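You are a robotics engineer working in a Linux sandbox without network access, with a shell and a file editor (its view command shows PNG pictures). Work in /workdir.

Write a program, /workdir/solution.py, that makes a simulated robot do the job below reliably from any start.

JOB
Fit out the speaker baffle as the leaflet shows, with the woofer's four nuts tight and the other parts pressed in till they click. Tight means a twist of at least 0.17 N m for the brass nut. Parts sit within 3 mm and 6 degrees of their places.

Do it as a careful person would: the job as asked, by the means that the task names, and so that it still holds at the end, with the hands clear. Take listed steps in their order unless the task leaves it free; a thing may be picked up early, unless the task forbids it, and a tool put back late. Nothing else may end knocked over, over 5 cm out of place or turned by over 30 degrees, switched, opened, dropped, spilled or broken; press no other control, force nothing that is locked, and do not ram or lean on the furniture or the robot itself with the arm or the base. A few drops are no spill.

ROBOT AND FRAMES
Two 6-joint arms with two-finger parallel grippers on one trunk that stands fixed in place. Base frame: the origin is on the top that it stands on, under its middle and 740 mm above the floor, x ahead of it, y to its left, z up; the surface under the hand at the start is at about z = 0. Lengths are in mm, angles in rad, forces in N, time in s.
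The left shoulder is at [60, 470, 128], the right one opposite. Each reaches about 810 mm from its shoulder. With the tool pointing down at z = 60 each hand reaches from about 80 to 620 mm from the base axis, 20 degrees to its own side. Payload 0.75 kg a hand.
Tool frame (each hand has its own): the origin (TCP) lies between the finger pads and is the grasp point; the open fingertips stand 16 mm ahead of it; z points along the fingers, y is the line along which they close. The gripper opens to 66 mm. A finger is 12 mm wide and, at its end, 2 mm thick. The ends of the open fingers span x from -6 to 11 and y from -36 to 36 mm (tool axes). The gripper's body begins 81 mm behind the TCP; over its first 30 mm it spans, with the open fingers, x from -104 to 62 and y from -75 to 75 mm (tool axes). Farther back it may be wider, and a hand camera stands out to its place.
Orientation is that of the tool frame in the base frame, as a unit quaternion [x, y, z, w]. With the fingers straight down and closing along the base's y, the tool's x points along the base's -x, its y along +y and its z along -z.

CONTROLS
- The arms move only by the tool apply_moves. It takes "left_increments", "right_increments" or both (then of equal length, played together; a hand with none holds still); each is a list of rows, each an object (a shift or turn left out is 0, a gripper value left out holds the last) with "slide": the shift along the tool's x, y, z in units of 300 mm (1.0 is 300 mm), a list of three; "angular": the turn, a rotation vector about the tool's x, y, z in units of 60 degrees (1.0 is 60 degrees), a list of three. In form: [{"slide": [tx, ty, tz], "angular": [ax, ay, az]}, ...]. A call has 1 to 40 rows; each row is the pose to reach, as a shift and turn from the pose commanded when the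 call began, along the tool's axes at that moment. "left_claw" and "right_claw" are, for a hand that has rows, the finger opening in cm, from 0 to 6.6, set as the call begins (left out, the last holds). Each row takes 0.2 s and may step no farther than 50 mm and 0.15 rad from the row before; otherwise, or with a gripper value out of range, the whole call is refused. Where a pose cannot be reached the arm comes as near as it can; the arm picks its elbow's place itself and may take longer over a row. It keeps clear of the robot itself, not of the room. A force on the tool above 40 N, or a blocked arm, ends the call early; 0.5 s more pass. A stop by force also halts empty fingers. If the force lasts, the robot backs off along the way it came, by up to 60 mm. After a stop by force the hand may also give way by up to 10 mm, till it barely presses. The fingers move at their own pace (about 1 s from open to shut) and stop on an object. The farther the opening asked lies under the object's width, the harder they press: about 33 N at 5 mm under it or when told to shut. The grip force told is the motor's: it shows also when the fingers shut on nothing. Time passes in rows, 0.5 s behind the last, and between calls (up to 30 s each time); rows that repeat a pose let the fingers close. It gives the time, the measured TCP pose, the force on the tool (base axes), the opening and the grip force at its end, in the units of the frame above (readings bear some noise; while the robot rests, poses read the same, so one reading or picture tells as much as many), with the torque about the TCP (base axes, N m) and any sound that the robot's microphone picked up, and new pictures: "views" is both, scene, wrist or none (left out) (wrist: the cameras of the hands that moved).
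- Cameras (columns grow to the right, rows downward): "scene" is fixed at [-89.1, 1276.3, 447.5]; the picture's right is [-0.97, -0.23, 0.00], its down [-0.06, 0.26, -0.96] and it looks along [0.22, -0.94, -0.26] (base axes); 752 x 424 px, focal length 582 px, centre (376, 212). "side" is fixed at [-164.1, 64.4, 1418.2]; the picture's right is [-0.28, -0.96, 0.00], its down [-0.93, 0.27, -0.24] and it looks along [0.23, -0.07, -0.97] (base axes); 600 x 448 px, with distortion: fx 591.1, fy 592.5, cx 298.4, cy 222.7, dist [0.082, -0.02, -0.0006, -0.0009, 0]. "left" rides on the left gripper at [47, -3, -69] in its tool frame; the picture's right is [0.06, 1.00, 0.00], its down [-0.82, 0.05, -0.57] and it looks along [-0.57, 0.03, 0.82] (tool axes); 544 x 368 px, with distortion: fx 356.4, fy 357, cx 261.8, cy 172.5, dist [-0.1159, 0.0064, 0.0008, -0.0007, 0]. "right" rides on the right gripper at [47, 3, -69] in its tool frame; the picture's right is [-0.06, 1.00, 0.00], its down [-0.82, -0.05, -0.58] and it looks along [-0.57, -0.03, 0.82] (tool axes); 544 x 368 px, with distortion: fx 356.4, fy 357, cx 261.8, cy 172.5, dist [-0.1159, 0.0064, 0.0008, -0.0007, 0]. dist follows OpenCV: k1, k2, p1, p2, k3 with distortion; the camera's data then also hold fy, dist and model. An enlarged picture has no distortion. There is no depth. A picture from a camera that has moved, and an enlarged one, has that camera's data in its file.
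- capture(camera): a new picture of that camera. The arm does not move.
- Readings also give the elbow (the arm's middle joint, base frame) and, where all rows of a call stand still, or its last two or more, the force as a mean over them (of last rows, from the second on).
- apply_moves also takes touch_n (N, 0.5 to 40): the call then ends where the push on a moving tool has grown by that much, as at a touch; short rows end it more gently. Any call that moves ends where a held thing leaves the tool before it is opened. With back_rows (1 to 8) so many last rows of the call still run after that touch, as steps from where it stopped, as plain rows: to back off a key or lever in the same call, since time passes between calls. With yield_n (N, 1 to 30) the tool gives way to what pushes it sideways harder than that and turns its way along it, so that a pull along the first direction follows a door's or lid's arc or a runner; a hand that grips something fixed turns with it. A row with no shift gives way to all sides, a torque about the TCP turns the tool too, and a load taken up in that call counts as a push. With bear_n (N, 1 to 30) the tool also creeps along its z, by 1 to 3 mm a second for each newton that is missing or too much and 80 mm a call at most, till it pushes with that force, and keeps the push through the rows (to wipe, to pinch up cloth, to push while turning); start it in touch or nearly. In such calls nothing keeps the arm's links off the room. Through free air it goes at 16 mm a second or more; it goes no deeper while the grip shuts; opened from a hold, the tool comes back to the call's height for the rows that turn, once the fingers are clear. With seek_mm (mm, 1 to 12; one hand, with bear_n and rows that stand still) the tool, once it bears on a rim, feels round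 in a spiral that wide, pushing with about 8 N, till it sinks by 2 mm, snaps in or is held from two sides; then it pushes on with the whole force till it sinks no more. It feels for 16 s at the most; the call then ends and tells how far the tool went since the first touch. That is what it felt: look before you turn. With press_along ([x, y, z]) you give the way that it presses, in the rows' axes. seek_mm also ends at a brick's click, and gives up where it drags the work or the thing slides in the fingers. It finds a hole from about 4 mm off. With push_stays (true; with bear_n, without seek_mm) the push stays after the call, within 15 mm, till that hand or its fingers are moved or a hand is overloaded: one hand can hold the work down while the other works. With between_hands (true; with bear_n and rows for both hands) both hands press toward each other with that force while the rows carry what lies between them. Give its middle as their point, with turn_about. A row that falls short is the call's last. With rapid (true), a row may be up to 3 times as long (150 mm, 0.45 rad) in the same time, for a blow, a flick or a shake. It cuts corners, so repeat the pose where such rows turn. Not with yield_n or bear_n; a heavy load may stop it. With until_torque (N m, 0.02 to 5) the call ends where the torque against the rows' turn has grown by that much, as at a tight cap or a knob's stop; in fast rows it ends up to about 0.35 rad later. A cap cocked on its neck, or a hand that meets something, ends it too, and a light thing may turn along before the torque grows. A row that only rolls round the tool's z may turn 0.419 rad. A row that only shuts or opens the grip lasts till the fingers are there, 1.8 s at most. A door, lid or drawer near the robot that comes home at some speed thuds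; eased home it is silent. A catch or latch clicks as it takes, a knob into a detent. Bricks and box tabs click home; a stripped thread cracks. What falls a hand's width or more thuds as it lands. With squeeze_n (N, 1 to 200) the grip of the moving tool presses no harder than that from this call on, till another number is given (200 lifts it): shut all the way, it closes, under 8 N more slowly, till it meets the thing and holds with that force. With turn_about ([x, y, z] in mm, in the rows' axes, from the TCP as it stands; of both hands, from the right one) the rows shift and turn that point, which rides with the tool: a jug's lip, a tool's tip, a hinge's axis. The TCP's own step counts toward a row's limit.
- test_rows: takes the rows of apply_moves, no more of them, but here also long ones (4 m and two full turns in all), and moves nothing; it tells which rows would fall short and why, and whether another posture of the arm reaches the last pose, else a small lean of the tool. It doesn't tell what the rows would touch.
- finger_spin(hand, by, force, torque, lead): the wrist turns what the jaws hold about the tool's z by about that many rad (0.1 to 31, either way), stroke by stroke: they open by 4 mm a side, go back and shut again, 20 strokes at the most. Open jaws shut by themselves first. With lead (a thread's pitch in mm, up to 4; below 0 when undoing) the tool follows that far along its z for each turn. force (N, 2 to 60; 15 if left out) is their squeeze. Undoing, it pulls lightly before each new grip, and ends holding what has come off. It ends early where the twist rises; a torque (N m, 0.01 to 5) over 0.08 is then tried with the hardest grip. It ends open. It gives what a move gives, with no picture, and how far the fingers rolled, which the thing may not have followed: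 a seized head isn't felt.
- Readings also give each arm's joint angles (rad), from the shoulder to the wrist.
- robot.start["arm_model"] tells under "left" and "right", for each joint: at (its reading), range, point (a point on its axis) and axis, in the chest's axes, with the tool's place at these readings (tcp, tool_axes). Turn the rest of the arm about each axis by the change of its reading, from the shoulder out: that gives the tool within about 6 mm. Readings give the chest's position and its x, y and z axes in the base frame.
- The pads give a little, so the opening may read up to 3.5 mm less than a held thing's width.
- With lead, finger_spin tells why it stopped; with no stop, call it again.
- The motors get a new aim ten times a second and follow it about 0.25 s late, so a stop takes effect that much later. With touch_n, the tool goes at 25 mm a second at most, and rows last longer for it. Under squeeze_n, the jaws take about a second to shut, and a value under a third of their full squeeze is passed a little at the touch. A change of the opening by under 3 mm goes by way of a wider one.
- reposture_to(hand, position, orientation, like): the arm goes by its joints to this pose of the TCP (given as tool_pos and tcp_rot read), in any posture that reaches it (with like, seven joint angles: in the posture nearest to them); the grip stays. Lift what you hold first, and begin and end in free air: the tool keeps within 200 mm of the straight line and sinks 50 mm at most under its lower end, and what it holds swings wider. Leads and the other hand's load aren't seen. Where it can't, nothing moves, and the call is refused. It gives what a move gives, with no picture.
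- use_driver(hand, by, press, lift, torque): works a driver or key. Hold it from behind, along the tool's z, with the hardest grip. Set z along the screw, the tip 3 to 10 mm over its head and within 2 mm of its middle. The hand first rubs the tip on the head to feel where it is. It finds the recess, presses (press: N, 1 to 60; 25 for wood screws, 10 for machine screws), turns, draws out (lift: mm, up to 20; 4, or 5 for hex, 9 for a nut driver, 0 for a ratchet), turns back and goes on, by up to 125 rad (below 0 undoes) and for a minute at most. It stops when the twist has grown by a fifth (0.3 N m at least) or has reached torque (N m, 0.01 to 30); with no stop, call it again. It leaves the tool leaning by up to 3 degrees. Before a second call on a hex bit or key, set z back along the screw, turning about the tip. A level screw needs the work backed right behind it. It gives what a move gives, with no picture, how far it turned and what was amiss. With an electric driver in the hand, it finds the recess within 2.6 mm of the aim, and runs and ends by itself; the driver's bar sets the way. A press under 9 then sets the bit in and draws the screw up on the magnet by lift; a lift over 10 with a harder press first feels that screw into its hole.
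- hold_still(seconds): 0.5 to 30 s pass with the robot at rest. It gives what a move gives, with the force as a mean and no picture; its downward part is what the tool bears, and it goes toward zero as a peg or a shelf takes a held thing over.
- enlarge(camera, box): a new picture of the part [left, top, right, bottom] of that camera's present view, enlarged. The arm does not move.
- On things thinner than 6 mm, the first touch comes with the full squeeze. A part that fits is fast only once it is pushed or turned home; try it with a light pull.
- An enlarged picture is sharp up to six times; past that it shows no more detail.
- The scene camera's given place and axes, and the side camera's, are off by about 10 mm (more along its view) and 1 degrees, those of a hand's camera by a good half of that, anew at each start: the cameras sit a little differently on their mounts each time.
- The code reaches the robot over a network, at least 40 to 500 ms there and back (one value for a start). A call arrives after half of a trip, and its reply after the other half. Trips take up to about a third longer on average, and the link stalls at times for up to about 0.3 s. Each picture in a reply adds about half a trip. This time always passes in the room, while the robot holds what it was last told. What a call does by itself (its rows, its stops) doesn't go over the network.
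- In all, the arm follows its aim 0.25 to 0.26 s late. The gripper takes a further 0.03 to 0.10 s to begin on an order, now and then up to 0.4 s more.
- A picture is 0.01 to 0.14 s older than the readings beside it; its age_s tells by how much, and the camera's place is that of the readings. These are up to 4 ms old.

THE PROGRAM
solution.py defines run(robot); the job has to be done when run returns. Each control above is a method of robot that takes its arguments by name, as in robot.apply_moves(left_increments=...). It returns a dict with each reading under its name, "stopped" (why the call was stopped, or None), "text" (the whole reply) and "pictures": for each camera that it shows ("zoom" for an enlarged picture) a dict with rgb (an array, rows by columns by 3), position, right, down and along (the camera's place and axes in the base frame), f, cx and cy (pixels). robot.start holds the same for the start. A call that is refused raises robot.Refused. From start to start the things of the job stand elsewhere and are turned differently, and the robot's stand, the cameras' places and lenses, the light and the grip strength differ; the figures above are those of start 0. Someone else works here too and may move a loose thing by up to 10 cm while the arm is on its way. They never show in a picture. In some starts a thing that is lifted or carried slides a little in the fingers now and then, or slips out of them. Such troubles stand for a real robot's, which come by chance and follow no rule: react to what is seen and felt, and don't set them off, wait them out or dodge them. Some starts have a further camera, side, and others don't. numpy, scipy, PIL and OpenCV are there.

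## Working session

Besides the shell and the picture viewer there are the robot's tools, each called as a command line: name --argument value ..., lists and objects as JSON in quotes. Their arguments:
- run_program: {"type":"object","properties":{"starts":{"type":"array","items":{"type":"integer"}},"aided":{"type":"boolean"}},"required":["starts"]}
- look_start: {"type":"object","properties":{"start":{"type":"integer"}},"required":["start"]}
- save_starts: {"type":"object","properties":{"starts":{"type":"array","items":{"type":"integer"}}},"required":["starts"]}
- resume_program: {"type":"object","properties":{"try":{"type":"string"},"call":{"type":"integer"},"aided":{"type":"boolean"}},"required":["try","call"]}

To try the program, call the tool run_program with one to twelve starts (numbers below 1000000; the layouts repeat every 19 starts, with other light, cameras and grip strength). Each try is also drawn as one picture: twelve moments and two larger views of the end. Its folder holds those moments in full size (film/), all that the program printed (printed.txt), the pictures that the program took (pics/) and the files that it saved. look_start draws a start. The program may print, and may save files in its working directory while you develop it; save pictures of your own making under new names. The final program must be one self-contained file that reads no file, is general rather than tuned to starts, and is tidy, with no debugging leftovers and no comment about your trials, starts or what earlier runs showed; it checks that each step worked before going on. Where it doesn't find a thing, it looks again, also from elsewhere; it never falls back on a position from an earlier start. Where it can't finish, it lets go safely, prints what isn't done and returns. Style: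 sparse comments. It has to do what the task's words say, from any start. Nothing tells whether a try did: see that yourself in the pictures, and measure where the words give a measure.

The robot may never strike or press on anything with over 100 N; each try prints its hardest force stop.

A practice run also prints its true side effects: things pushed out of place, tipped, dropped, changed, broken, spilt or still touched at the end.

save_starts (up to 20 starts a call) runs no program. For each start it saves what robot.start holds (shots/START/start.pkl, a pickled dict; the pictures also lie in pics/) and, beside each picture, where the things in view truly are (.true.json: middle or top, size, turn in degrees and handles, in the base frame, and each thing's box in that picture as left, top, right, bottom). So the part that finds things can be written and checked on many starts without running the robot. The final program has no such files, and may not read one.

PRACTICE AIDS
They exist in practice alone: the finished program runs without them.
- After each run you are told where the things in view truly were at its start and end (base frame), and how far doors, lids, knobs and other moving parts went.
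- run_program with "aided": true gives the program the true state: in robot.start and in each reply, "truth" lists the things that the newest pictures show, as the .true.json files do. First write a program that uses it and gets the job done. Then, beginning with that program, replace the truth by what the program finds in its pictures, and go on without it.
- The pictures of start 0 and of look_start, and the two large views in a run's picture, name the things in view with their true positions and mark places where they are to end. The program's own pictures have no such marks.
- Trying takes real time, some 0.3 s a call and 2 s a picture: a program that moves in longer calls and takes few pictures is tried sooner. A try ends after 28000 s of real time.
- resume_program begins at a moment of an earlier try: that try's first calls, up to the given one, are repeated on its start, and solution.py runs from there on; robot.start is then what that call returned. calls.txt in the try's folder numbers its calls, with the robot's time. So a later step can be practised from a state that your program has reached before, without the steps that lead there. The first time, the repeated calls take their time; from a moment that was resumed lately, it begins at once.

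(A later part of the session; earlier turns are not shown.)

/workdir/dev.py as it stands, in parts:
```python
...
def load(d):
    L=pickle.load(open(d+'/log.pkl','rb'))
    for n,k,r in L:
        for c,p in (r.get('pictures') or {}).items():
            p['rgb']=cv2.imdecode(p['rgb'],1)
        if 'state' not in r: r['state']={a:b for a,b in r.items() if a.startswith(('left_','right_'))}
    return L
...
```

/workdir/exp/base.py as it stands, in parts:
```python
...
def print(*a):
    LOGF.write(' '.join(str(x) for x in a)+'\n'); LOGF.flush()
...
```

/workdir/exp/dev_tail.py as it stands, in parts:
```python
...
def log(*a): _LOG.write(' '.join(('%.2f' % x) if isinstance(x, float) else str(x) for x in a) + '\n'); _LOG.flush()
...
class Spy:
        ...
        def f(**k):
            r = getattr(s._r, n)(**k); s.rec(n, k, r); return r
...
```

```bash
cd /workdir; grep -av crept runs/028_start71/out.txt | sed -n '/DONE small coil/,/DONE resistor/p' | cut -c1-230; echo; grep -av crept runs/028_start66/out.txt | sed -n '/surveyed/,/DONE brass/p' | grep -av "  turn\|stroke from" | cut -c1-230
```

```text
DONE small coil clicks 5 1086.40
 recognise resistor moved [-0.9 15.3 -6.7] foot [210.3 302.    4.7] tilt 55.36 0.75 193
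  truth T[231, -407, 14] tilt 26 yaw -149 1093.90
 recognise resistor moved [  0.2 -10.1   5.8] foot [224.2 291.9  14.7] tilt 89.76 0.69 134
  truth T[231, -407, 14] tilt 26 yaw -149 1100.50
resistor left relay 8.84 lean 89.76 to [156.6  -6.7   6. ] tilt 89.76 t 1100.50
 before grasp [-0.1 -0.4 -1.1 -0.1  0.  -0.1] 0.68 105 T[231, -407, 14] tilt 26 yaw -149
 gripped 0.20 of 15 [ 1.2  0.7 -1.5] F[-1.   2.9 18.1] Mz 0.01 w 0.2/23 t 1114 
SETBACK the fingers missed the resistor 1116.70 
 recognise resistor moved [-1.6 -7.4 -5.3] foot [220.4 284.2  13.6] tilt 134.19 0.60 132
  truth T[231, -407, 14] tilt 26 yaw -149 1127.80
SETBACK there is no way to grasp the resistor 1127.80 
 recognise resistor moved [2.4 2.4 0.8] foot [210.2 286.5   7. ] tilt 72.90 0.83 193
  truth T[231, -407, 14] tilt 26 yaw -149 1140.40
 recognise resistor moved [-2.  -1.8 -4.8] foot [222.8 284.8   4.3] tilt 89.69 0.58 117
  truth T[231, -407, 14] tilt 26 yaw -149 1148.00
SETBACK there is no way to grasp the resistor 1148.00 
 recognise resistor moved [-6.1  4.1 10.5] foot [201.7 288.7  14.8] tilt 89.90 0.59 132
  truth T[231, -407, 14] tilt 26 yaw -149 1158.90
resistor left relay 7.61 lean 50.00 to [ 93.1 -40.6   0. ] tilt 0.00 t 1158.90
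 before grasp [-6.  -0.4  0.2  0.   0.   0.3] 0.33 177 T[231, -407, 14] tilt 26 yaw -149
 gripped 0.10 of 40 [ 1.6  1.5 -0.5] F[1.5 0.3 2.5] Mz 0.04 w 0.1/24 t 1174 
SETBACK the fingers missed the resistor 1175.70 
 recognise resistor moved [10.3 13.4 -3. ] foot [207.8 301.8   7.3] tilt 50.55 0.76 193
  truth T[231, -407, 14] tilt 26 yaw -149 1184.00
 recognise resistor moved [  2.5 -10.8   1.7] foot [223.6 291.   13.9] tilt 91.12 0.68 193
  truth T[231, -407, 14] tilt 26 yaw -149 1190.70
resistor left relay 11.42 lean 91.12 to [156.6  -6.7   6.4] tilt 91.12 t 1190.70
 before grasp [ 0.9 -6.  -0.5  0.  -0.   0.4] 0.67 102 T[231, -407, 14] tilt 26 yaw -149
 gripped 13.00 of 15 [ 1.8  2.6 -2.1] F[0.3 1.  0.1] Mz -0.07 w 13.0/0 t 1209 stopped in row 1 (left hand): the force on the tool passed its limit at 41 N (the readings are from after the stop);=
 in hand [ 10.9  -0.3   4.6   0.1 -13.2  -0.4] [11.3 -7.8 18.3] 0.21 71 13.00
 set down [ 1.4  1.1 -2.2] F[-1.1 -2.1  1.8] Mz 0.00 w 13.0/0 t 1218 
 recognise resistor moved [-17.9   8.    1.7] foot [143.8   8.8   5.7] tilt 89.74 0.48 112
  truth T[231, -408, 14] tilt 26 yaw -149 1226.90
 candidates resistor [(np.float64(0.77), [212.0, 152.0, 17.0], 0), (np.float64(0.66), [-43.0, -114.0, 7.0], 0), (np.float64(0.62), [-45.0, 75.0, 6.0], 90)]
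SETBACK the resistor is not where it was 1260.00 
 recognise resistor moved [  2.4 -13.7  -1.9] foot [222.2 138.7  14.8] tilt 91.43 0.66 168
  truth T[231, -408, 14] tilt 26 yaw -149 1277.80
 recognise resistor moved [-0.2 -5.  -4. ] foot [220.9 133.7  14.4] tilt 120.26 0.75 174
  truth T[231, -408, 14] tilt 26 yaw -149 1285.20
SETBACK there is no way to grasp the resistor 1285.20 
 recognise resistor moved [ 9.6 -4.8 -3.2] foot [224.  128.8  15. ] tilt 180.00 0.00 0
  truth T[231, -408, 14] tilt 26 yaw -149 1297.00
 candidates resistor [(np.float64(0.91), [214.0, 285.0, 14.0], 90), (np.float64(0.75), [68.0, 244.0, 7.0], 1), (np.float64(0.69), [212.0, 187.0, 16.0], 1)]
SETBACK the resistor is not where it was 1315.80 
 recognise resistor moved [ 0.8 -0.3 -7.5] foot [219.6 284.1  12.5] tilt 140.93 0.70 132
  truth T[231, -408, 14] tilt 26 yaw -149 1328.20
SETBACK there is no way to grasp the resistor 1328.20 
 recognise resistor moved [2.9 2.2 2.1] foot [210.7 286.5   6.5] tilt 72.19 0.83 193
  truth T[231, -408, 14] tilt 26 yaw -149 1340.80
 recognise resistor moved [ 2.1 -1.7 -2.6] foot [227.3 285.    7.8] tilt 102.08 0.55 117
  truth T[231, -408, 14] tilt 26 yaw -149 1348.50
SETBACK there is no way to grasp the resistor 1348.50 
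 recognise resistor moved [ 0.3 -0.4  1.2] foot [227.7 284.6   8.7] tilt 99.72 0.51 132
  truth T[231, -408, 14] tilt 26 yaw -149 1362.00
 candidates resistor [(np.float64(0.73), [217.0, 286.0, 10.0], 90), (np.float64(0.71), [186.0, 235.0, 6.0], 2), (np.float64(0.66), [212.0, 201.0, 13.0], 1)]
SETBACK the resistor is not where it was 1387.40 
 recognise resistor moved [ 13.8 -15.5   3.2] foot [193.6 219.4   5.3] tilt 59.57 0.66 193
  truth T[231, -408, 14] tilt 26 yaw -149 1397.90
 recognise resistor moved [-19.1  17.2   6.5] foot [180.9 244.1  16.4] tilt 95.75 0.51 194
  truth T[231, -408, 14] tilt 26 yaw -149 1405.00
 candidates resistor [(np.float64(0.73), [216.0, 286.0, 10.0], 91), (np.float64(0.68), [213.0, 190.0, 15.0], 91), (np.float64(0.6), [-47.0, 148.0, 6.0], 90)]
SETBACK the resistor is not where it was 1422.60 
 candidates large capacitor [(np.float64(0.94), [340.0, -372.0, 28.0], 0), (np.float64(0.61), [432.0, 372.0, 19.0], 90)]
 candidates resistor [(np.float64(0.99), [238.0, -409.0, 11.0], 1), (np.float64(0.74), [152.0, -275.0, 3.0], 1), (np.float64(0.72), [-25.0, -151.0, 5.0], 1)]
 candidates small capacitor [(np.float64(0.82), [468.0, -181.0, 13.0], 0)]
 recognise resistor moved [-0.6  2.4  2. ] foot [ 237.6 -403.2    6.1] tilt 26.51 0.76 192
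  truth T[231, -408, 14] tilt 26 yaw -149 1550.20
resistor right final 3.03 lean 12.00 to [  0.  -75.1  11. ] tilt 0.00 t 1550.20
 before grasp [ 0.5  0.2  0.2  0.1 -0.2 -1.5] 0.79 158 T[231, -408, 14] tilt 26 yaw -149
 gripped 10.80 of 12 [ 1.4 -0.8 -0.6] F[0.8 0.  2. ] Mz 0.05 w 10.8/33 t 1567 
 in hand [-0.9 -0.1  0.8 -0.2 -2.3  0.4] [-2.3 -0.1 26. ] 0.72 124 10.80
 carrier [-0.   0.5  0.6] yaw -91.12 z 10.91 0.74 326 0.69 165
 in hand [ 0.1 -0.  -0.1  0.1  0.1 -0.5] [-2.2 -0.1 25.8] 0.76 125 10.80
 carrier [ 0.6 -0.1 -1.9] yaw -91.07 z 8.99 0.77 345 0.73 228
 hover [ 0.6  3.6 22.4] [-0.7  0.3 -0.6] F[-2.8 -5.   0.2] Mz 0.01 w 10.8/33 t 1575 
 carrier [-0.1 -0.   0.3] yaw -91.13 z 9.26 0.78 673 0.82 294
 review [ 0.6 -0.   2.6] tilt 0.30 0.78 138 T[232, -130, 52] tilt 0 yaw -92 T[309, -13, 29] tilt 0 yaw -91
DONE resistor clicks 6 1595.10

surveyed 146.10 missing [] ('off', [('crossover board', 11), ('large coil', 12), ('small coil', 14), ('tweeter', 13), ('large capacitor', 14), ('resistor', 13), ('small capacitor', 12), ('port tube', 13), ('baffle', 8)])
 recognise woofer moved [0.5 1.1 3. ] foot [372.3  42.1  11.5] tilt 0.47 0.66 673
  truth T[375, 45, 38] tilt 0 yaw -86 181.40
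woofer right final 9.93 lean 24.00 to [-82.   0.  24.] tilt 0.00 t 181.40
 carrier [-0.7  0.3  0.5] yaw -92.44 z 9.49 0.78 183 0.78 183
 before grasp [-1.1 -0.6 -1.8 -0.2  0.  -0.2] 0.65 217 T[375, 45, 38] tilt 0 yaw -86
 gripped 55.60 of 54.60 [-0.1  0.5  3.6] F[2.9 6.5 0.4] Mz 0.01 w 55.6/25 t 196 
 in hand [-0.8 -0.4 -0.1  0.3 -1.2 -0.5] [19.2 -0.4 47.6] 0.59 158 55.50
 in hand [ 1.3  0.4 -1.2  0.5  1.1  1.2] [20.5 -0.1 46.5] 0.63 158 55.50
 carrier [0. 0. 0.] yaw -92.44 z 9.49 0.00 0 0.00 0
 hover [-0.8 -0.4 39.6] [0.2 0.3 1.1] F[-4.8 -4.7 -6.6] Mz -0.02 w 55.5/25 t 202 
 carrier [ 1.2 -2.1  0.6] yaw -93.59 z 10.05 0.44 228 0.32 105
 review [0.2 0.2 0.4] tilt 1.92 0.62 114 T[390, -154, 60] tilt 3 yaw -91 T[386, -237, 29] tilt 3 yaw -91
DONE woofer clicks 0 226.90
 recognise brass nut moved [-0.5  1.5  0.2] foot [272.8  69.9   9.5] tilt 0.34 0.70 142
  truth T[276, 71, 18] tilt 0 yaw 119 231.50
brass nut right final 2.52 lean 12.00 to [-135.  -53.   31.] tilt 0.00 t 231.50
 before grasp [-0.1  0.   0.1  0.2 -0.1 -0. ] 0.73 141 T[276, 71, 18] tilt 0 yaw 119
 gripped 20.60 of 21.60 [-0.6 -0.1  0.3] F[-0.1  0.9  8.2] Mz -0.04 w 20.6/25 t 239 
 in hand [-0.   0.1 -0.1 -0.2  0.4  0. ] [ 4.7  0.1 21.2] 0.78 98 20.60
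 carrier [-0.5  1.8 -0.5] yaw -93.31 z 9.59 0.44 121 0.51 31
 in hand [ 0.3  0.  -0.4 -0.1  0.5  0. ] [ 5.   0.1 20.8] 0.74 98 20.60
 carrier [-0.   0.3  0. ] yaw -92.09 z 9.62 0.53 64 0.57 25
 hover [-0.2 -0.8 22.6] [ 0.6 -0.2 -0.1] F[1.  0.1 2.8] Mz 0.00 w 20.6/25 t 246 
 carrier [ 4.6  0.3 -2.9] yaw -93.43 z 6.75 0.61 84 0.69 30
 review [-0.7 -3.2  0.3] tilt 0.62 0.71 134 T[337, -101, 49] tilt 3 yaw 107 T[386, -237, 29] tilt 3 yaw -91
 carrier [ 0.7  0.9 -2. ] yaw -93.30 z 4.73 0.61 77 0.76 28
 review [-1.1 -2.8 -3.9] tilt 0.58 0.33 126 T[337, -101, 49] tilt 3 yaw 107 T[386, -237, 29] tilt 3 yaw -91
SETBACK the brass nut is not in its place 266.80 
 recognise brass nut moved [-5.2 -0.9  4.6] foot [ 331.  -103.4   40.3] tilt 3.33 0.72 142
  truth T[337, -101, 49] tilt 3 yaw 107 272.80
brass nut right final 1.38 lean 0.00 to [-135.  -53.   31.] tilt 0.00 t 272.80
 before grasp [-0.4 -0.1 -0.2 -0.   0.   0. ] 0.68 139 T[337, -101, 49] tilt 3 yaw 107
 gripped 20.90 of 21.60 [-0.4 -0.6  0.8] F[1.5 0.7 8. ] Mz 0.04 w 20.9/25 t 281 
 in hand [-0.1  0.2  1.6 -1.1 -3.5 -0.1] [ 2.7  0.2 21.5] 0.62 88 20.40
 CARRIER LOST 0.31 86
SETBACK the baffle is not where it was 283.50 
 in hand [-0.6 -0.   0.3  0.1 -1.7  0. ] [ 2.1  0.2 21.8] 0.60 88 20.30
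 set down [0.4 1.4 6.4] F[-2.3 -0.9 11.7] Mz 0.05 w 20.3/25 t 289 
 baffle again [ 0.3 -0.3  4.3] 0.62 866 T[390, -236, 29] tilt 3 yaw -93
 recognise brass nut moved [-6.5 -7.9 -8.7] foot [ 333.2 -110.7   48. ] tilt 102.26 0.41 197
  truth T[309, -110, 43] tilt 177 yaw 132 300.90
 candidates brass nut [(np.float64(1.0), [303.0, -112.0, 41.0], 1), (np.float64(0.94), [365.0, -90.0, 20.0], 90)]
SETBACK the brass nut is not where it was 321.00 
 recognise brass nut moved [1.2 0.7 0.4] foot [ 304.5 -111.7   49.7] tilt 179.46 0.68 196
  truth T[309, -110, 43] tilt 177 yaw 132 333.90
 recognise brass nut moved [ 0.7 -2.7 -0.2] foot [ 305.3 -114.3   49.5] tilt 179.18 0.70 188
  truth T[309, -110, 43] tilt 177 yaw 132 348.90
brass nut left relay 9.77 lean 140.00 to [219.3  -6.7  19.9] tilt 90.00 t 348.90
 before grasp [ 0.5  0.2  2.2 -0.1  0.5 -0.1] 0.58 215 T[309, -110, 43] tilt 177 yaw 132
 gripped 20.40 of 21.60 [0.3 0.3 1. ] F[0.3 3.4 3.1] Mz -0.01 w 20.4/25 t 367 
 in hand [ 0.1 -0.1 -0.4 -0.1  1.   0.1] [-1.7 -0.1  3.5] 0.67 169 20.60
 set down [ 0.3 -0.1  0.1] F[-0.5  5.4  4.4] Mz -0.10 w 20.6/25 t 377 
 recognise brass nut moved [-0.6  0.5 -0.5] foot [219.1  -6.3  19.4] tilt 89.62 0.61 214
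  truth T[229, 0, 20] tilt 90 yaw 121 387.40
brass nut left relay 5.88 lean 50.00 to [226.4 -22.4   9. ] tilt 0.00 t 387.40
 before grasp [-1.4 -0.9 -0.2  0.1 -0.1 -0.4] 0.69 186 T[229, 0, 20] tilt 90 yaw 121
 gripped 20.30 of 21.60 [0.9 1.1 0. ] F[ 3.8 -1.3  4.8] Mz -0.09 w 20.3/25 t 398 
 in hand [ 0.  -0.2 -0.2  0.  -0.7 -0. ] [10.9 -0.2 16. ] 0.67 139 20.30
 set down [ 1.2 -1.1  0.9] F[-0.8  6.6  3.8] Mz -0.07 w 20.3/25 t 407 
 recognise brass nut moved [-3.1  2.8  0.2] foot [224.5 -20.7  10.1] tilt 0.34 0.75 143
  truth T[229, -20, 18] tilt 0 yaw 137 423.60
brass nut right final 1.47 lean 0.00 to [-135.  -53.   31.] tilt 0.00 t 423.60
 before grasp [-0.1 -0.  -0.2  0.2 -0.  -0. ] 0.74 139 T[229, -20, 18] tilt 0 yaw 137
 gripped 20.90 of 21.60 [-0.7  0.5  0.9] F[0.4 2.4 8.9] Mz -0.02 w 20.9/25 t 431 
 in hand [ 0.4  0.1 -0.3  0.1  0.8 -0. ] [ 2.2  0.1 19.5] 0.74 88 20.90
 carrier [1.1 0.8 1.6] yaw -93.11 z 10.65 0.48 79 0.71 18
 in hand [-0.1  0.   0.1 -0.1 -0.2  0. ] [ 2.1  0.1 19.7] 0.74 87 20.90
 carrier [0.1 0.4 0.5] yaw -92.66 z 11.11 0.53 45 0.65 10
 hover [-0.9  1.1 22.6] [-0.3  0.1  0.3] F[0.6 1.7 2. ] Mz 0.03 w 20.9/25 t 438 
 carrier [-0.4 -1.3 -0.7] yaw -93.83 z 10.42 0.50 86 0.65 31
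 review [-1.3  0.8 -1.2] tilt 0.76 0.60 140 T[345, -98, 49] tilt 3 yaw 125 T[390, -236, 29] tilt 3 yaw -93
 carrier [-0.3  0.   0.5] yaw -94.37 z 10.90 0.48 68 0.79 26
 review [-1.5  1.  -1.9] tilt 0.97 0.65 140 T[345, -98, 49] tilt 3 yaw 125 T[390, -236, 29] tilt 3 yaw -93
 screw right -2.80 2.80 461.60
 carrier [-0.9 -0.3 -3.8] yaw -94.71 z 7.06 0.51 128 0.68 27
 review [-0.1 -0.  -1.9] tilt 0.69 0.58 139 T[343, -100, 44] tilt 3 yaw 113 T[389, -238, 29] tilt 3 yaw -92
  tighten 39.60 [2.6 0.1 1.2] q5 2.46 F[0.1 0.5 0.4] Mz 0.23 w 21.1/26 t 560 
 carrier [0.1 0.7 1.2] yaw -94.72 z 8.30 0.56 43 0.76 28
 review [ 0.5  0.5 -0.5] tilt 0.12 0.24 133 T[345, -99, 44] tilt 3 yaw 109 T[391, -237, 29] tilt 3 yaw -93
  tighten 40.72 [-3.9  3.4  1.2] q5 -1.72 F[-3.8 -1.7 -0.4] Mz 0.24 w 20.6/25 t 582 
 carrier [-0.5  0.4 -0.6] yaw -94.64 z 7.70 0.55 53 0.76 29
 review [ 0.5 -0.   0.2] tilt 0.17 0.22 141 T[345, -99, 44] tilt 3 yaw 106 T[391, -237, 29] tilt 3 yaw -93
  tighten 40.85 [-1.8 -2.2  0.5] q5 -2.71 F[1.3 1.8 2. ] Mz -0.09 w 20.9/24 t 599 stopped in row 9 (right hand): the torque grew by the amount asked;=
 carrier [-0.1  0.3 -0.3] yaw -94.56 z 7.36 0.54 44 0.76 27
 review [ 0.7 -0.  -0.4] tilt 0.48 0.20 139 T[346, -99, 44] tilt 3 yaw 106 T[391, -237, 29] tilt 3 yaw -93
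  tighten 40.95 [-1.5 -2.4  0.6] q5 -2.70 F[1.1 2.1 1.5] Mz -0.10 w 20.8/24 t 604 stopped in row 9 (right hand): the torque grew by the amount asked;=
DONE brass nut clicks 0 606.60
```

```bash
cd /workdir; ls runs/028_start71 | grep -i "seeresistor\|preresistor" | head -30; grep -a "candidates resistor\|^board\|^leaflet" runs/028_start71/out.txt | head -4 | cut -c1-250; python3 - <<'E'
import cv2,glob,numpy as np
fs=sorted(glob.glob('/workdir/runs/028_start71/o_*resistor.jpg'),key=lambda f:int(f.split('o_')[1].split('_')[0]))
fs=[fs[i] for i in (0,1,2,4,5,7,10,12,14)]
ims=[cv2.resize(cv2.imread(f),(544,368)) for f in fs]
cv2.imwrite('/workdir/tmp/v.png',np.vstack([np.hstack(ims[i:i+3]) for i in range(0,9,3)]))
print([f.split('/')[-1] for f in fs])
E
```

```text
o_615_seeresistor.jpg
o_617_seeresistor.jpg
o_624_preresistor.jpg
o_637_seeresistor.jpg
o_641_seeresistor.jpg
o_643_seeresistor.jpg
o_647_seeresistor.jpg
o_653_preresistor.jpg
o_665_seeresistor.jpg
o_667_seeresistor.jpg
o_673_preresistor.jpg
o_684_seeresistor.jpg
o_700_seeresistor.jpg
o_702_seeresistor.jpg
o_706_seeresistor.jpg
o_721_seeresistor.jpg
o_725_seeresistor.jpg
o_727_seeresistor.jpg
o_731_seeresistor.jpg
o_743_seeresistor.jpg
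o_745_seeresistor.jpg
o_829_seeresistor.jpg
o_852_preresistor.jpg
board [333.  -19.1  -0. ] -89.64 0.63
leaflet [506.8  -7.    2. ] -86.59 0.90
 candidates resistor [(np.float64(1.07), [234.0, -402.0, 10.0], 2), (np.float64(0.79), [217.0, 287.0, 16.0], 90), (np.float64(0.74), [-29.0, 150.0, 6.0], 91)]
 candidates resistor [(np.float64(0.77), [212.0, 152.0, 17.0], 0), (np.float64(0.66), [-43.0, -114.0, 7.0], 0), (np.float64(0.62), [-45.0, 75.0, 6.0], 90)]
['o_615_seeresistor.jpg', 'o_617_seeresistor.jpg', 'o_624_preresistor.jpg', 'o_641_seeresistor.jpg', 'o_643_seeresistor.jpg', 'o_653_preresistor.jpg', 'o_673_preresistor.jpg', 'o_700_seeresistor.jpg', 'o_706_seeresistor.jpg']
```

View /workdir/tmp/v.png

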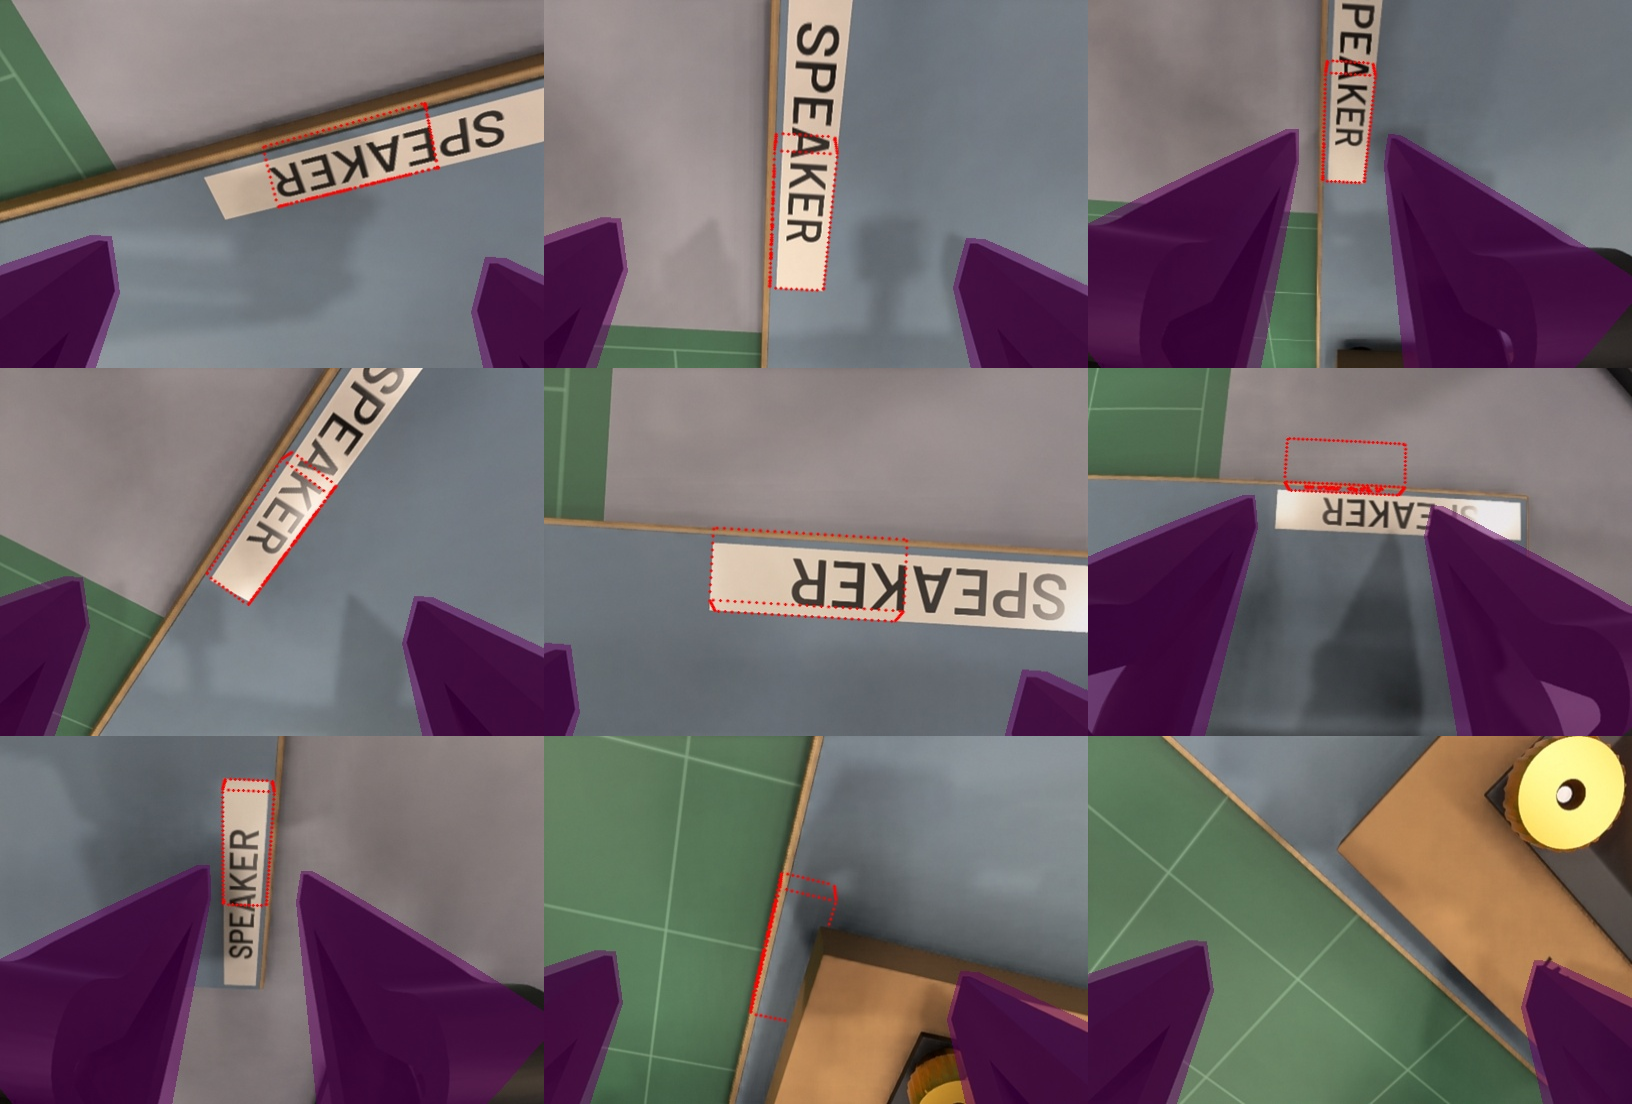

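View /workdir/runs/028_start66/film.png

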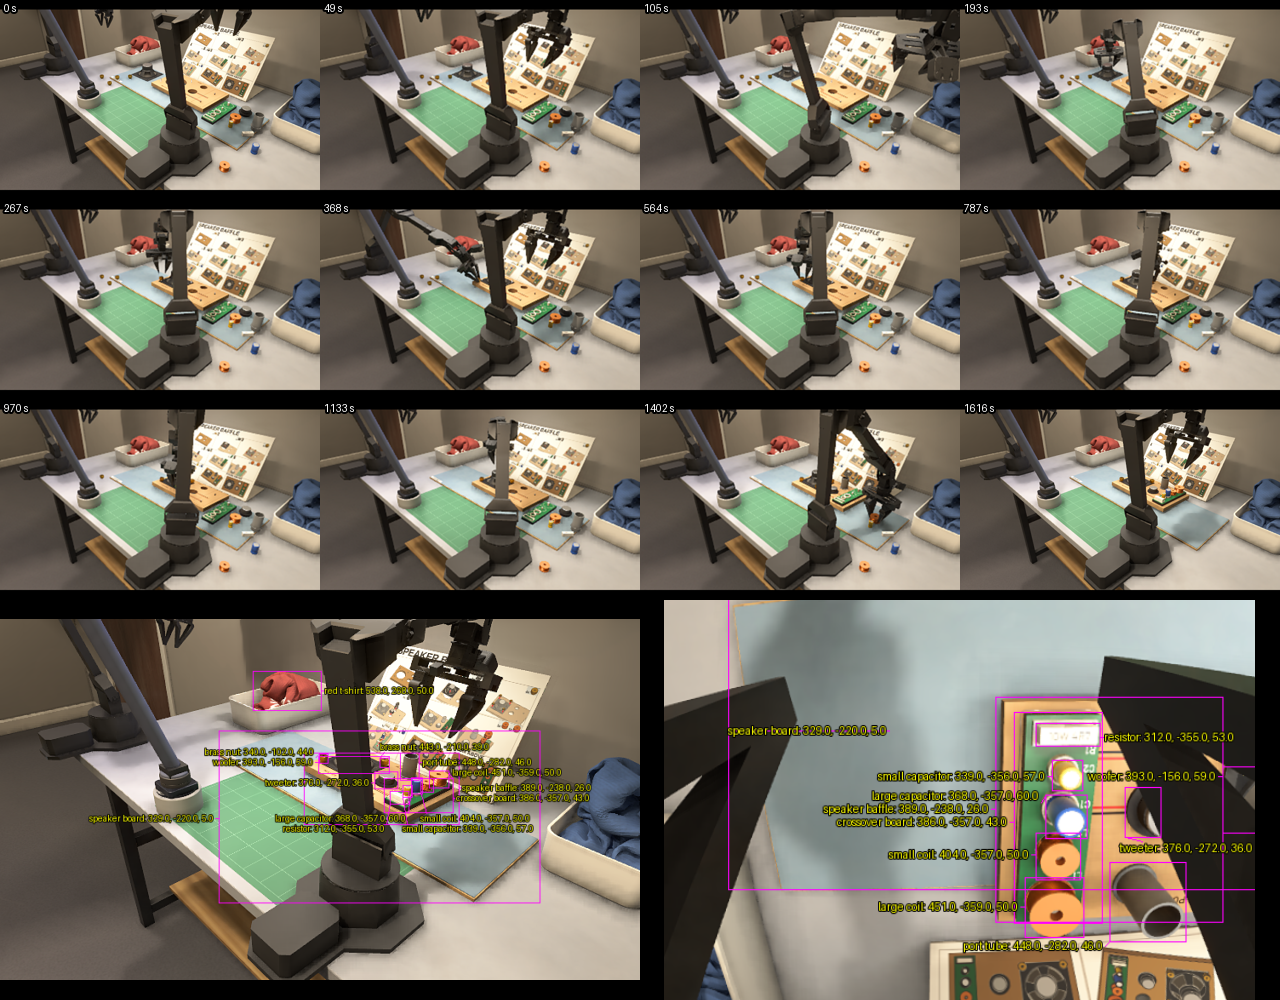

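```bash
cd /workdir; python3 - <<'E'
import pickle,glob,json
L=pickle.load(open('runs/028_start66/log.pkl','rb'))
last=None
for i,(n,k,r) in enumerate(L):
    for t in r.get('truth') or []:
        if 'baffle' in t['name']:
            s={k:v for k,v in t.items() if k not in('box','name','boxes')}
            if str(s)!=last: print(i,r.get('time'),str(s)[:300]); last=str(s)
E
for s in 0 1 2 3 4 5 6 7 8 9 10 11 12 13 14 15 16 17 18; do python3 - <<E
import json,glob
T={}
for f in glob.glob('/workdir/shots/$s/**/*.true.json',recursive=True):
    d=json.load(open(f)); d=d if isinstance(d,list) else d.get('things',d)
    for t in d:
        if 'baffle' in t['name'] or 'speaker board' in t['name']: T[t['name']]={k:v for k,v in t.items() if k not in('box','name','size')}
print($s,T)
E
done 2>&1 | cut -c1-330
```

```text
0 0.0 {'centre': [385.0, -238.0, 29.0], 'size': [320.0, 190.0, 40.0], 'yaw': -91.0, 'tilt': 0, 'foot_top_z': [9.0, 49.0]}
116 218.9 {'centre': [385.0, -238.0, 29.0], 'size': [320.0, 190.0, 40.0], 'yaw': -91.0, 'tilt': 1, 'foot_top_z': [7.0, 51.0]}
117 219.9 {'centre': [385.0, -238.0, 29.0], 'size': [320.0, 190.0, 40.0], 'yaw': -91.0, 'tilt': 1, 'foot_top_z': [6.0, 53.0]}
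118 220.8 {'centre': [386.0, -238.0, 29.0], 'size': [320.0, 190.0, 40.0], 'yaw': -91.0, 'tilt': 2, 'foot_top_z': [3.0, 55.0]}
119 221.7 {'centre': [386.0, -237.0, 29.0], 'size': [320.0, 190.0, 40.0], 'yaw': -91.0, 'tilt': 3, 'foot_top_z': [2.0, 56.0]}
120 222.7 {'centre': [386.0, -237.0, 29.0], 'size': [320.0, 190.0, 40.0], 'yaw': -91.0, 'tilt': 2, 'foot_top_z': [2.0, 56.0]}
122 225.0 {'centre': [386.0, -237.0, 29.0], 'size': [320.0, 190.0, 40.0], 'yaw': -91.0, 'tilt': 3, 'foot_top_z': [2.0, 56.0]}
149 259.4 {'centre': [386.0, -238.0, 29.0], 'size': [320.0, 190.0, 40.0], 'yaw': -91.0, 'tilt': 2, 'foot_top_z': [3.0, 56.0]}
150 260.4 {'centre': [386.0, -237.0, 29.0], 'size': [320.0, 190.0, 40.0], 'yaw': -91.0, 'tilt': 3, 'foot_top_z': [2.0, 56.0]}
164 281.9 {'centre': [384.0, -239.0, 32.0], 'size': [320.0, 190.0, 40.0], 'yaw': -90.0, 'tilt': 5, 'foot_top_z': [1.0, 62.0]}
165 283.5 {'centre': [390.0, -236.0, 29.0], 'size': [320.0, 190.0, 40.0], 'yaw': -93.0, 'tilt': 3, 'foot_top_z': [1.0, 57.0]}
265 485.7 {'centre': [391.0, -236.0, 29.0], 'size': [320.0, 190.0, 40.0], 'yaw': -93.0, 'tilt': 0, 'foot_top_z': [8.0, 50.0]}
266 489.9 {'centre': [391.0, -236.0, 29.0], 'size': [320.0, 190.0, 40.0], 'yaw': -93.0, 'tilt': 3, 'foot_top_z': [1.0, 57.0]}
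270 499.4 {'centre': [389.0, -238.0, 29.0], 'size': [320.0, 190.0, 40.0], 'yaw': -92.0, 'tilt': 3, 'foot_top_z': [2.0, 57.0]}
274 510.8 {'centre': [389.0, -238.0, 29.0], 'size': [320.0, 190.0, 40.0], 'yaw': -93.0, 'tilt': 0, 'foot_top_z': [8.0, 50.0]}
275 514.9 {'centre': [389.0, -238.0, 29.0], 'size': [320.0, 190.0, 40.0], 'yaw': -92.0, 'tilt': 3, 'foot_top_z': [1.0, 57.0]}
279 522.9 {'centre': [389.0, -238.0, 29.0], 'size': [320.0, 190.0, 40.0], 'yaw': -92.0, 'tilt': 2, 'foot_top_z': [3.0, 55.0]}
280 526.9 {'centre': [389.0, -238.0, 29.0], 'size': [320.0, 190.0, 40.0], 'yaw': -92.0, 'tilt': 3, 'foot_top_z': [1.0, 57.0]}
282 532.6 {'centre': [389.0, -238.0, 29.0], 'size': [320.0, 190.0, 40.0], 'yaw': -92.0, 'tilt': 3, 'foot_top_z': [2.0, 56.0]}
283 536.5 {'centre': [389.0, -238.0, 29.0], 'size': [320.0, 190.0, 40.0], 'yaw': -92.0, 'tilt': 3, 'foot_top_z': [1.0, 57.0]}
285 546.0 {'centre': [389.0, -238.0, 29.0], 'size': [320.0, 190.0, 40.0], 'yaw': -92.0, 'tilt': 1, 'foot_top_z': [6.0, 52.0]}
286 548.0 {'centre': [389.0, -238.0, 29.0], 'size': [320.0, 190.0, 40.0], 'yaw': -92.0, 'tilt': 3, 'foot_top_z': [1.0, 57.0]}
291 560.4 {'centre': [390.0, -237.0, 29.0], 'size': [320.0, 190.0, 40.0], 'yaw': -93.0, 'tilt': 3, 'foot_top_z': [2.0, 57.0]}
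292 564.3 {'centre': [391.0, -237.0, 29.0], 'size': [320.0, 190.0, 40.0], 'yaw': -93.0, 'tilt': 3, 'foot_top_z': [1.0, 57.0]}
301 582.3 {'centre': [390.0, -237.0, 29.0], 'size': [320.0, 190.0, 40.0], 'yaw': -93.0, 'tilt': 2, 'foot_top_z': [5.0, 54.0]}
302 583.2 {'centre': [390.0, -237.0, 29.0], 'size': [320.0, 190.0, 40.0], 'yaw': -93.0, 'tilt': 2, 'foot_top_z': [5.0, 53.0]}
303 585.2 {'centre': [391.0, -237.0, 29.0], 'size': [320.0, 190.0, 40.0], 'yaw': -93.0, 'tilt': 3, 'foot_top_z': [1.0, 57.0]}
364 692.6 {'centre': [391.0, -237.0, 28.0], 'size': [320.0, 190.0, 40.0], 'yaw': -93.0, 'tilt': 1, 'foot_top_z': [7.0, 49.0]}
365 696.8 {'centre': [392.0, -237.0, 26.0], 'size': [320.0, 190.0, 40.0], 'yaw': -93.0, 'tilt': 3, 'foot_top_z': [1.0, 51.0]}
367 703.8 {'centre': [390.0, -238.0, 26.0], 'size': [320.0, 190.0, 40.0], 'yaw': -92.0, 'tilt': 3, 'foot_top_z': [1.0, 51.0]}
375 726.6 {'centre': [390.0, -238.0, 26.0], 'size': [320.0, 190.0, 40.0], 'yaw': -92.0, 'tilt': 2, 'foot_top_z': [2.0, 50.0]}
376 730.7 {'centre': [390.0, -238.0, 26.0], 'size': [320.0, 190.0, 40.0], 'yaw': -92.0, 'tilt': 3, 'foot_top_z': [1.0, 51.0]}
378 737.4 {'centre': [390.0, -238.0, 26.0], 'size': [320.0, 190.0, 40.0], 'yaw': -92.0, 'tilt': 2, 'foot_top_z': [2.0, 50.0]}
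379 741.5 {'centre': [390.0, -238.0, 26.0], 'size': [320.0, 190.0, 40.0], 'yaw': -92.0, 'tilt': 3, 'foot_top_z': [1.0, 51.0]}
380 751.3 {'centre': [390.0, -238.0, 26.0], 'size': [320.0, 190.0, 40.0], 'yaw': -92.0, 'tilt': 2, 'foot_top_z': [2.0, 50.0]}
381 752.8 {'centre': [390.0, -238.0, 26.0], 'size': [320.0, 190.0, 40.0], 'yaw': -92.0, 'tilt': 3, 'foot_top_z': [1.0, 51.0]}
385 764.6 {'centre': [390.0, -238.0, 26.0], 'size': [320.0, 190.0, 40.0], 'yaw': -92.0, 'tilt': 2, 'foot_top_z': [2.0, 50.0]}
386 768.5 {'centre': [390.0, -238.0, 26.0], 'size': [320.0, 190.0, 40.0], 'yaw': -92.0, 'tilt': 3, 'foot_top_z': [1.0, 51.0]}
390 774.0 {'centre': [390.0, -238.0, 26.0], 'size': [320.0, 190.0, 40.0], 'yaw': -92.0, 'tilt': 3, 'foot_top_z': [1.0, 50.0]}
395 786.8 {'centre': [390.0, -238.0, 26.0], 'size': [320.0, 190.0, 40.0], 'yaw': -92.0, 'tilt': 2, 'foot_top_z': [2.0, 50.0]}
396 787.7 {'centre': [390.0, -238.0, 26.0], 'size': [320.0, 190.0, 40.0], 'yaw': -92.0, 'tilt': 3, 'foot_top_z': [1.0, 50.0]}
406 809.2 {'centre': [390.0, -238.0, 26.0], 'size': [320.0, 190.0, 40.0], 'yaw': -92.0, 'tilt': 2, 'foot_top_z': [2.0, 50.0]}
407 810.7 {'centre': [390.0, -238.0, 26.0], 'size': [320.0, 190.0, 40.0], 'yaw': -92.0, 'tilt': 3, 'foot_top_z': [1.0, 50.0]}
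410 820.6 {'centre': [391.0, -238.0, 26.0], 'size': [320.0, 190.0, 40.0], 'yaw': -92.0, 'tilt': 3, 'foot_top_z': [1.0, 50.0]}
438 860.0 {'centre': [390.0, -238.0, 26.0], 'size': [320.0, 190.0, 40.0], 'yaw': -92.0, 'tilt': 2, 'foot_top_z': [2.0, 50.0]}
439 861.4 {'centre': [390.0, -238.0, 26.0], 'size': [320.0, 190.0, 40.0], 'yaw': -92.0, 'tilt': 3, 'foot_top_z': [1.0, 50.0]}
449 875.1 {'centre': [390.0, -238.0, 26.0], 'size': [320.0, 190.0, 40.0], 'yaw': -92.0, 'tilt': 3, 'foot_top_z': [2.0, 50.0]}
450 879.4 {'centre': [390.0, -238.0, 26.0], 'size': [320.0, 190.0, 40.0], 'yaw': -92.0, 'tilt': 2, 'foot_top_z': [2.0, 50.0]}
452 884.5 {'centre': [390.0, -238.0, 26.0], 'size': [320.0, 190.0, 40.0], 'yaw': -92.0, 'tilt': 3, 'foot_top_z': [1.0, 50.0]}
454 890.9 {'centre': [390.0, -237.0, 26.0], 'size': [320.0, 190.0, 40.0], 'yaw': -92.0, 'tilt': 3, 'foot_top_z': [1.0, 51.0]}
455 895.1 {'centre': [390.0, -237.0, 26.0], 'size': [320.0, 190.0, 40.0], 'yaw': -92.0, 'tilt': 3, 'foot_top_z': [1.0, 50.0]}
459 903.5 {'centre': [390.0, -238.0, 26.0], 'size': [320.0, 190.0, 40.0], 'yaw': -92.0, 'tilt': 3, 'foot_top_z': [1.0, 50.0]}
462 915.3 {'centre': [390.0, -237.0, 26.0], 'size': [320.0, 190.0, 40.0], 'yaw': -92.0, 'tilt': 3, 'foot_top_z': [1.0, 51.0]}
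465 925.2 {'centre': [389.0, -238.0, 26.0], 'size': [320.0, 190.0, 40.0], 'yaw': -92.0, 'tilt': 3, 'foot_top_z': [2.0, 50.0]}
468 935.8 {'centre': [390.0, -237.0, 26.0], 'size': [320.0, 190.0, 40.0], 'yaw': -92.0, 'tilt': 3, 'foot_top_z': [1.0, 51.0]}
471 948.2 {'centre': [389.0, -237.0, 26.0], 'size': [320.0, 190.0, 40.0], 'yaw': -92.0, 'tilt': 2, 'foot_top_z': [2.0, 50.0]}
472 949.7 {'centre': [389.0, -237.0, 26.0], 'size': [320.0, 190.0, 40.0], 'yaw': -92.0, 'tilt': 3, 'foot_top_z': [1.0, 50.0]}
474 958.5 {'centre': [389.0, -238.0, 26.0], 'size': [320.0, 190.0, 40.0], 'yaw': -92.0, 'tilt': 2, 'foot_top_z': [2.0, 50.0]}
475 962.4 {'centre': [389.0, -238.0, 26.0], 'size': [320.0, 190.0, 40.0], 'yaw': -92.0, 'tilt': 3, 'foot_top_z': [2.0, 50.0]}
510 1030.4 {'centre': [389.0, -237.0, 26.0], 'size': [320.0, 190.0, 40.0], 'yaw': -92.0, 'tilt': 3, 'foot_top_z': [2.0, 50.0]}
579 1146.8 {'centre': [389.0, -238.0, 26.0], 'size': [320.0, 190.0, 40.0], 'yaw': -92.0, 'tilt': 3, 'foot_top_z': [2.0, 50.0]}
583 1155.0 {'centre': [387.0, -240.0, 26.0], 'size': [320.0, 190.0, 40.0], 'yaw': -91.0, 'tilt': 2, 'foot_top_z': [2.0, 50.0]}
602 1216.9 {'centre': [387.0, -239.0, 26.0], 'size': [320.0, 190.0, 40.0], 'yaw': -91.0, 'tilt': 2, 'foot_top_z': [2.0, 50.0]}
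606 1229.9 {'centre': [386.0, -241.0, 26.0], 'size': [320.0, 190.0, 40.0], 'yaw': -91.0, 'tilt': 2, 'foot_top_z': [2.0, 50.0]}
613 1242.9 {'centre': [388.0, -238.0, 26.0], 'size': [320.0, 190.0, 40.0], 'yaw': -91.0, 'tilt': 3, 'foot_top_z': [2.0, 50.0]}
642 1302.2 {'centre': [389.0, -238.0, 26.0], 'size': [320.0, 190.0, 40.0], 'yaw': -91.0, 'tilt': 3, 'foot_top_z': [2.0, 50.0]}
646 1306.1 {'centre': [388.0, -238.0, 26.0], 'size': [320.0, 190.0, 40.0], 'yaw': -91.0, 'tilt': 3, 'foot_top_z': [2.0, 50.0]}
647 1307.0 {'centre': [388.0, -238.0, 26.0], 'size': [320.0, 190.0, 40.0], 'yaw': -92.0, 'tilt': 3, 'foot_top_z': [2.0, 50.0]}
678 1346.3 {'centre': [388.0, -238.0, 26.0], 'size': [320.0, 190.0, 40.0], 'yaw': -92.0, 'tilt': 2, 'foot_top_z': [2.0, 50.0]}
681 1349.6 {'centre': [388.0, -238.0, 26.0], 'size': [320.0, 190.0, 40.0], 'yaw': -92.0, 'tilt': 3, 'foot_top_z': [2.0, 50.0]}
707 1378.3 {'centre': [388.0, -238.0, 26.0], 'size': [320.0, 190.0, 40.0], 'yaw': -92.0, 'tilt': 2, 'foot_top_z': [2.0, 50.0]}
711 1382.2 {'centre': [388.0, -238.0, 26.0], 'size': [320.0, 190.0, 40.0], 'yaw': -92.0, 'tilt': 3, 'foot_top_z': [2.0, 50.0]}
714 1385.0 {'centre': [388.0, -238.0, 26.0], 'size': [320.0, 190.0, 40.0], 'yaw': -92.0, 'tilt': 2, 'foot_top_z': [2.0, 50.0]}
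718 1390.2 {'centre': [388.0, -238.0, 26.0], 'size': [320.0, 190.0, 40.0], 'yaw': -92.0, 'tilt': 3, 'foot_top_z': [2.0, 50.0]}
837 1526.4 {'centre': [388.0, -238.0, 26.0], 'size': [320.0, 190.0, 40.0], 'yaw': -92.0, 'tilt': 2, 'foot_top_z': [2.0, 50.0]}
841 1530.7 {'centre': [388.0, -238.0, 26.0], 'size': [320.0, 190.0, 40.0], 'yaw': -92.0, 'tilt': 3, 'foot_top_z': [2.0, 50.0]}
859 1557.9 {'centre': [389.0, -238.0, 26.0], 'size': [320.0, 190.0, 40.0], 'yaw': -92.0, 'tilt': 3, 'foot_top_z': [2.0, 50.0]}
864 1562.6 {'centre': [388.0, -238.0, 26.0], 'size': [320.0, 190.0, 40.0], 'yaw': -92.0, 'tilt': 2, 'foot_top_z': [2.0, 50.0]}
865 1563.5 {'centre': [389.0, -238.0, 26.0], 'size': [320.0, 190.0, 40.0], 'yaw': -92.0, 'tilt': 2, 'foot_top_z': [2.0, 50.0]}
868 1566.4 {'centre': [388.0, -238.0, 26.0], 'size': [320.0, 190.0, 40.0], 'yaw': -92.0, 'tilt': 2, 'foot_top_z': [2.0, 50.0]}
872 1571.7 {'centre': [389.0, -238.0, 26.0], 'size': [320.0, 190.0, 40.0], 'yaw': -92.0, 'tilt': 3, 'foot_top_z': [2.0, 50.0]}
899 1606.1 {'centre': [389.0, -238.0, 26.0], 'size': [320.0, 190.0, 40.0], 'yaw': -92.0, 'tilt': 2, 'foot_top_z': [2.0, 50.0]}
904 1611.3 {'centre': [389.0, -238.0, 26.0], 'size': [320.0, 190.0, 40.0], 'yaw': -92.0, 'tilt': 3, 'foot_top_z': [2.0, 50.0]}
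0 {'speaker baffle': {'centre': [315.0, 80.0, 29.0], 'yaw': -90.0, 'tilt': 0, 'foot_top_z': [9.0, 49.0]}, 'speaker board': {'centre': [330.0, 80.0, 5.0], 'yaw': -90.0, 'tilt': 0, 'foot_top_z': [0.0, 9.0]}}
1 {'speaker baffle': {'centre': [315.0, 30.0, 29.0], 'yaw': -90.0, 'tilt': 0, 'foot_top_z': [9.0, 49.0]}, 'speaker board': {'centre': [330.0, 30.0, 5.0], 'yaw': -90.0, 'tilt': 0, 'foot_top_z': [0.0, 9.0]}}
2 {'speaker baffle': {'centre': [265.0, 30.0, 29.0], 'yaw': -90.0, 'tilt': 0, 'foot_top_z': [9.0, 49.0]}, 'speaker board': {'centre': [280.0, 30.0, 5.0], 'yaw': -90.0, 'tilt': 0, 'foot_top_z': [0.0, 9.0]}}
3 {'speaker baffle': {'centre': [265.0, 180.0, 29.0], 'yaw': -90.0, 'tilt': 0, 'foot_top_z': [9.0, 49.0]}, 'speaker board': {'centre': [280.0, 180.0, 5.0], 'yaw': -90.0, 'tilt': 0, 'foot_top_z': [0.0, 9.0]}}
4 {'speaker baffle': {'centre': [315.0, 180.0, 29.0], 'yaw': -90.0, 'tilt': 0, 'foot_top_z': [9.0, 49.0]}, 'speaker board': {'centre': [330.0, 180.0, 5.0], 'yaw': -90.0, 'tilt': 0, 'foot_top_z': [0.0, 9.0]}}
5 {'speaker baffle': {'centre': [315.0, 80.0, 29.0], 'yaw': -90.0, 'tilt': 0, 'foot_top_z': [9.0, 49.0]}, 'speaker board': {'centre': [330.0, 80.0, 5.0], 'yaw': -90.0, 'tilt': 0, 'foot_top_z': [0.0, 9.0]}}
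6 {'speaker baffle': {'centre': [315.0, 80.0, 29.0], 'yaw': -90.0, 'tilt': 0, 'foot_top_z': [9.0, 49.0]}, 'speaker board': {'centre': [330.0, 80.0, 5.0], 'yaw': -90.0, 'tilt': 0, 'foot_top_z': [0.0, 9.0]}}
7 {'speaker baffle': {'centre': [315.0, -20.0, 29.0], 'yaw': -90.0, 'tilt': 0, 'foot_top_z': [9.0, 49.0]}, 'speaker board': {'centre': [330.0, -20.0, 5.0], 'yaw': -90.0, 'tilt': 0, 'foot_top_z': [0.0, 9.0]}}
8 {'speaker baffle': {'centre': [315.0, 180.0, 29.0], 'yaw': -90.0, 'tilt': 0, 'foot_top_z': [9.0, 49.0]}, 'speaker board': {'centre': [330.0, 180.0, 5.0], 'yaw': -90.0, 'tilt': 0, 'foot_top_z': [0.0, 9.0]}}
9 {'speaker baffle': {'centre': [385.0, -238.0, 29.0], 'yaw': -91.0, 'tilt': 0, 'foot_top_z': [9.0, 49.0]}}
10 {'speaker baffle': {'centre': [315.0, -220.0, 29.0], 'yaw': -90.0, 'tilt': 0, 'foot_top_z': [9.0, 49.0]}}
11 {'speaker baffle': {'centre': [315.0, 80.0, 29.0], 'yaw': -90.0, 'tilt': 0, 'foot_top_z': [9.0, 49.0]}, 'speaker board': {'centre': [330.0, 80.0, 5.0], 'yaw': -90.0, 'tilt': 0, 'foot_top_z': [0.0, 9.0]}}
12 {'speaker baffle': {'centre': [265.0, -170.0, 29.0], 'yaw': -90.0, 'tilt': 0, 'foot_top_z': [9.0, 49.0]}}
13 {'speaker baffle': {'centre': [315.0, -220.0, 29.0], 'yaw': -90.0, 'tilt': 0, 'foot_top_z': [9.0, 49.0]}, 'speaker board': {'centre': [330.0, -220.0, 5.0], 'yaw': -90.0, 'tilt': 0, 'foot_top_z': [0.0, 9.0]}}
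14 {'speaker baffle': {'centre': [315.0, -20.0, 29.0], 'yaw': -90.0, 'tilt': 0, 'foot_top_z': [9.0, 49.0]}, 'speaker board': {'centre': [330.0, -20.0, 5.0], 'yaw': -90.0, 'tilt': 0, 'foot_top_z': [0.0, 9.0]}}
15 {'speaker baffle': {'centre': [315.0, -220.0, 29.0], 'yaw': -90.0, 'tilt': 0, 'foot_top_z': [9.0, 49.0]}}
16 {'speaker baffle': {'centre': [315.0, 180.0, 29.0], 'yaw': -90.0, 'tilt': 0, 'foot_top_z': [9.0, 49.0]}, 'speaker board': {'centre': [330.0, 180.0, 5.0], 'yaw': -90.0, 'tilt': 0, 'foot_top_z': [0.0, 9.0]}}
17 {'speaker baffle': {'centre': [315.0, -220.0, 29.0], 'yaw': -90.0, 'tilt': 0, 'foot_top_z': [9.0, 49.0]}, 'speaker board': {'centre': [330.0, -220.0, 5.0], 'yaw': -90.0, 'tilt': 0, 'foot_top_z': [0.0, 9.0]}}
18 {'speaker baffle': {'centre': [265.0, 230.0, 29.0], 'yaw': -90.0, 'tilt': 0, 'foot_top_z': [9.0, 49.0]}}
```

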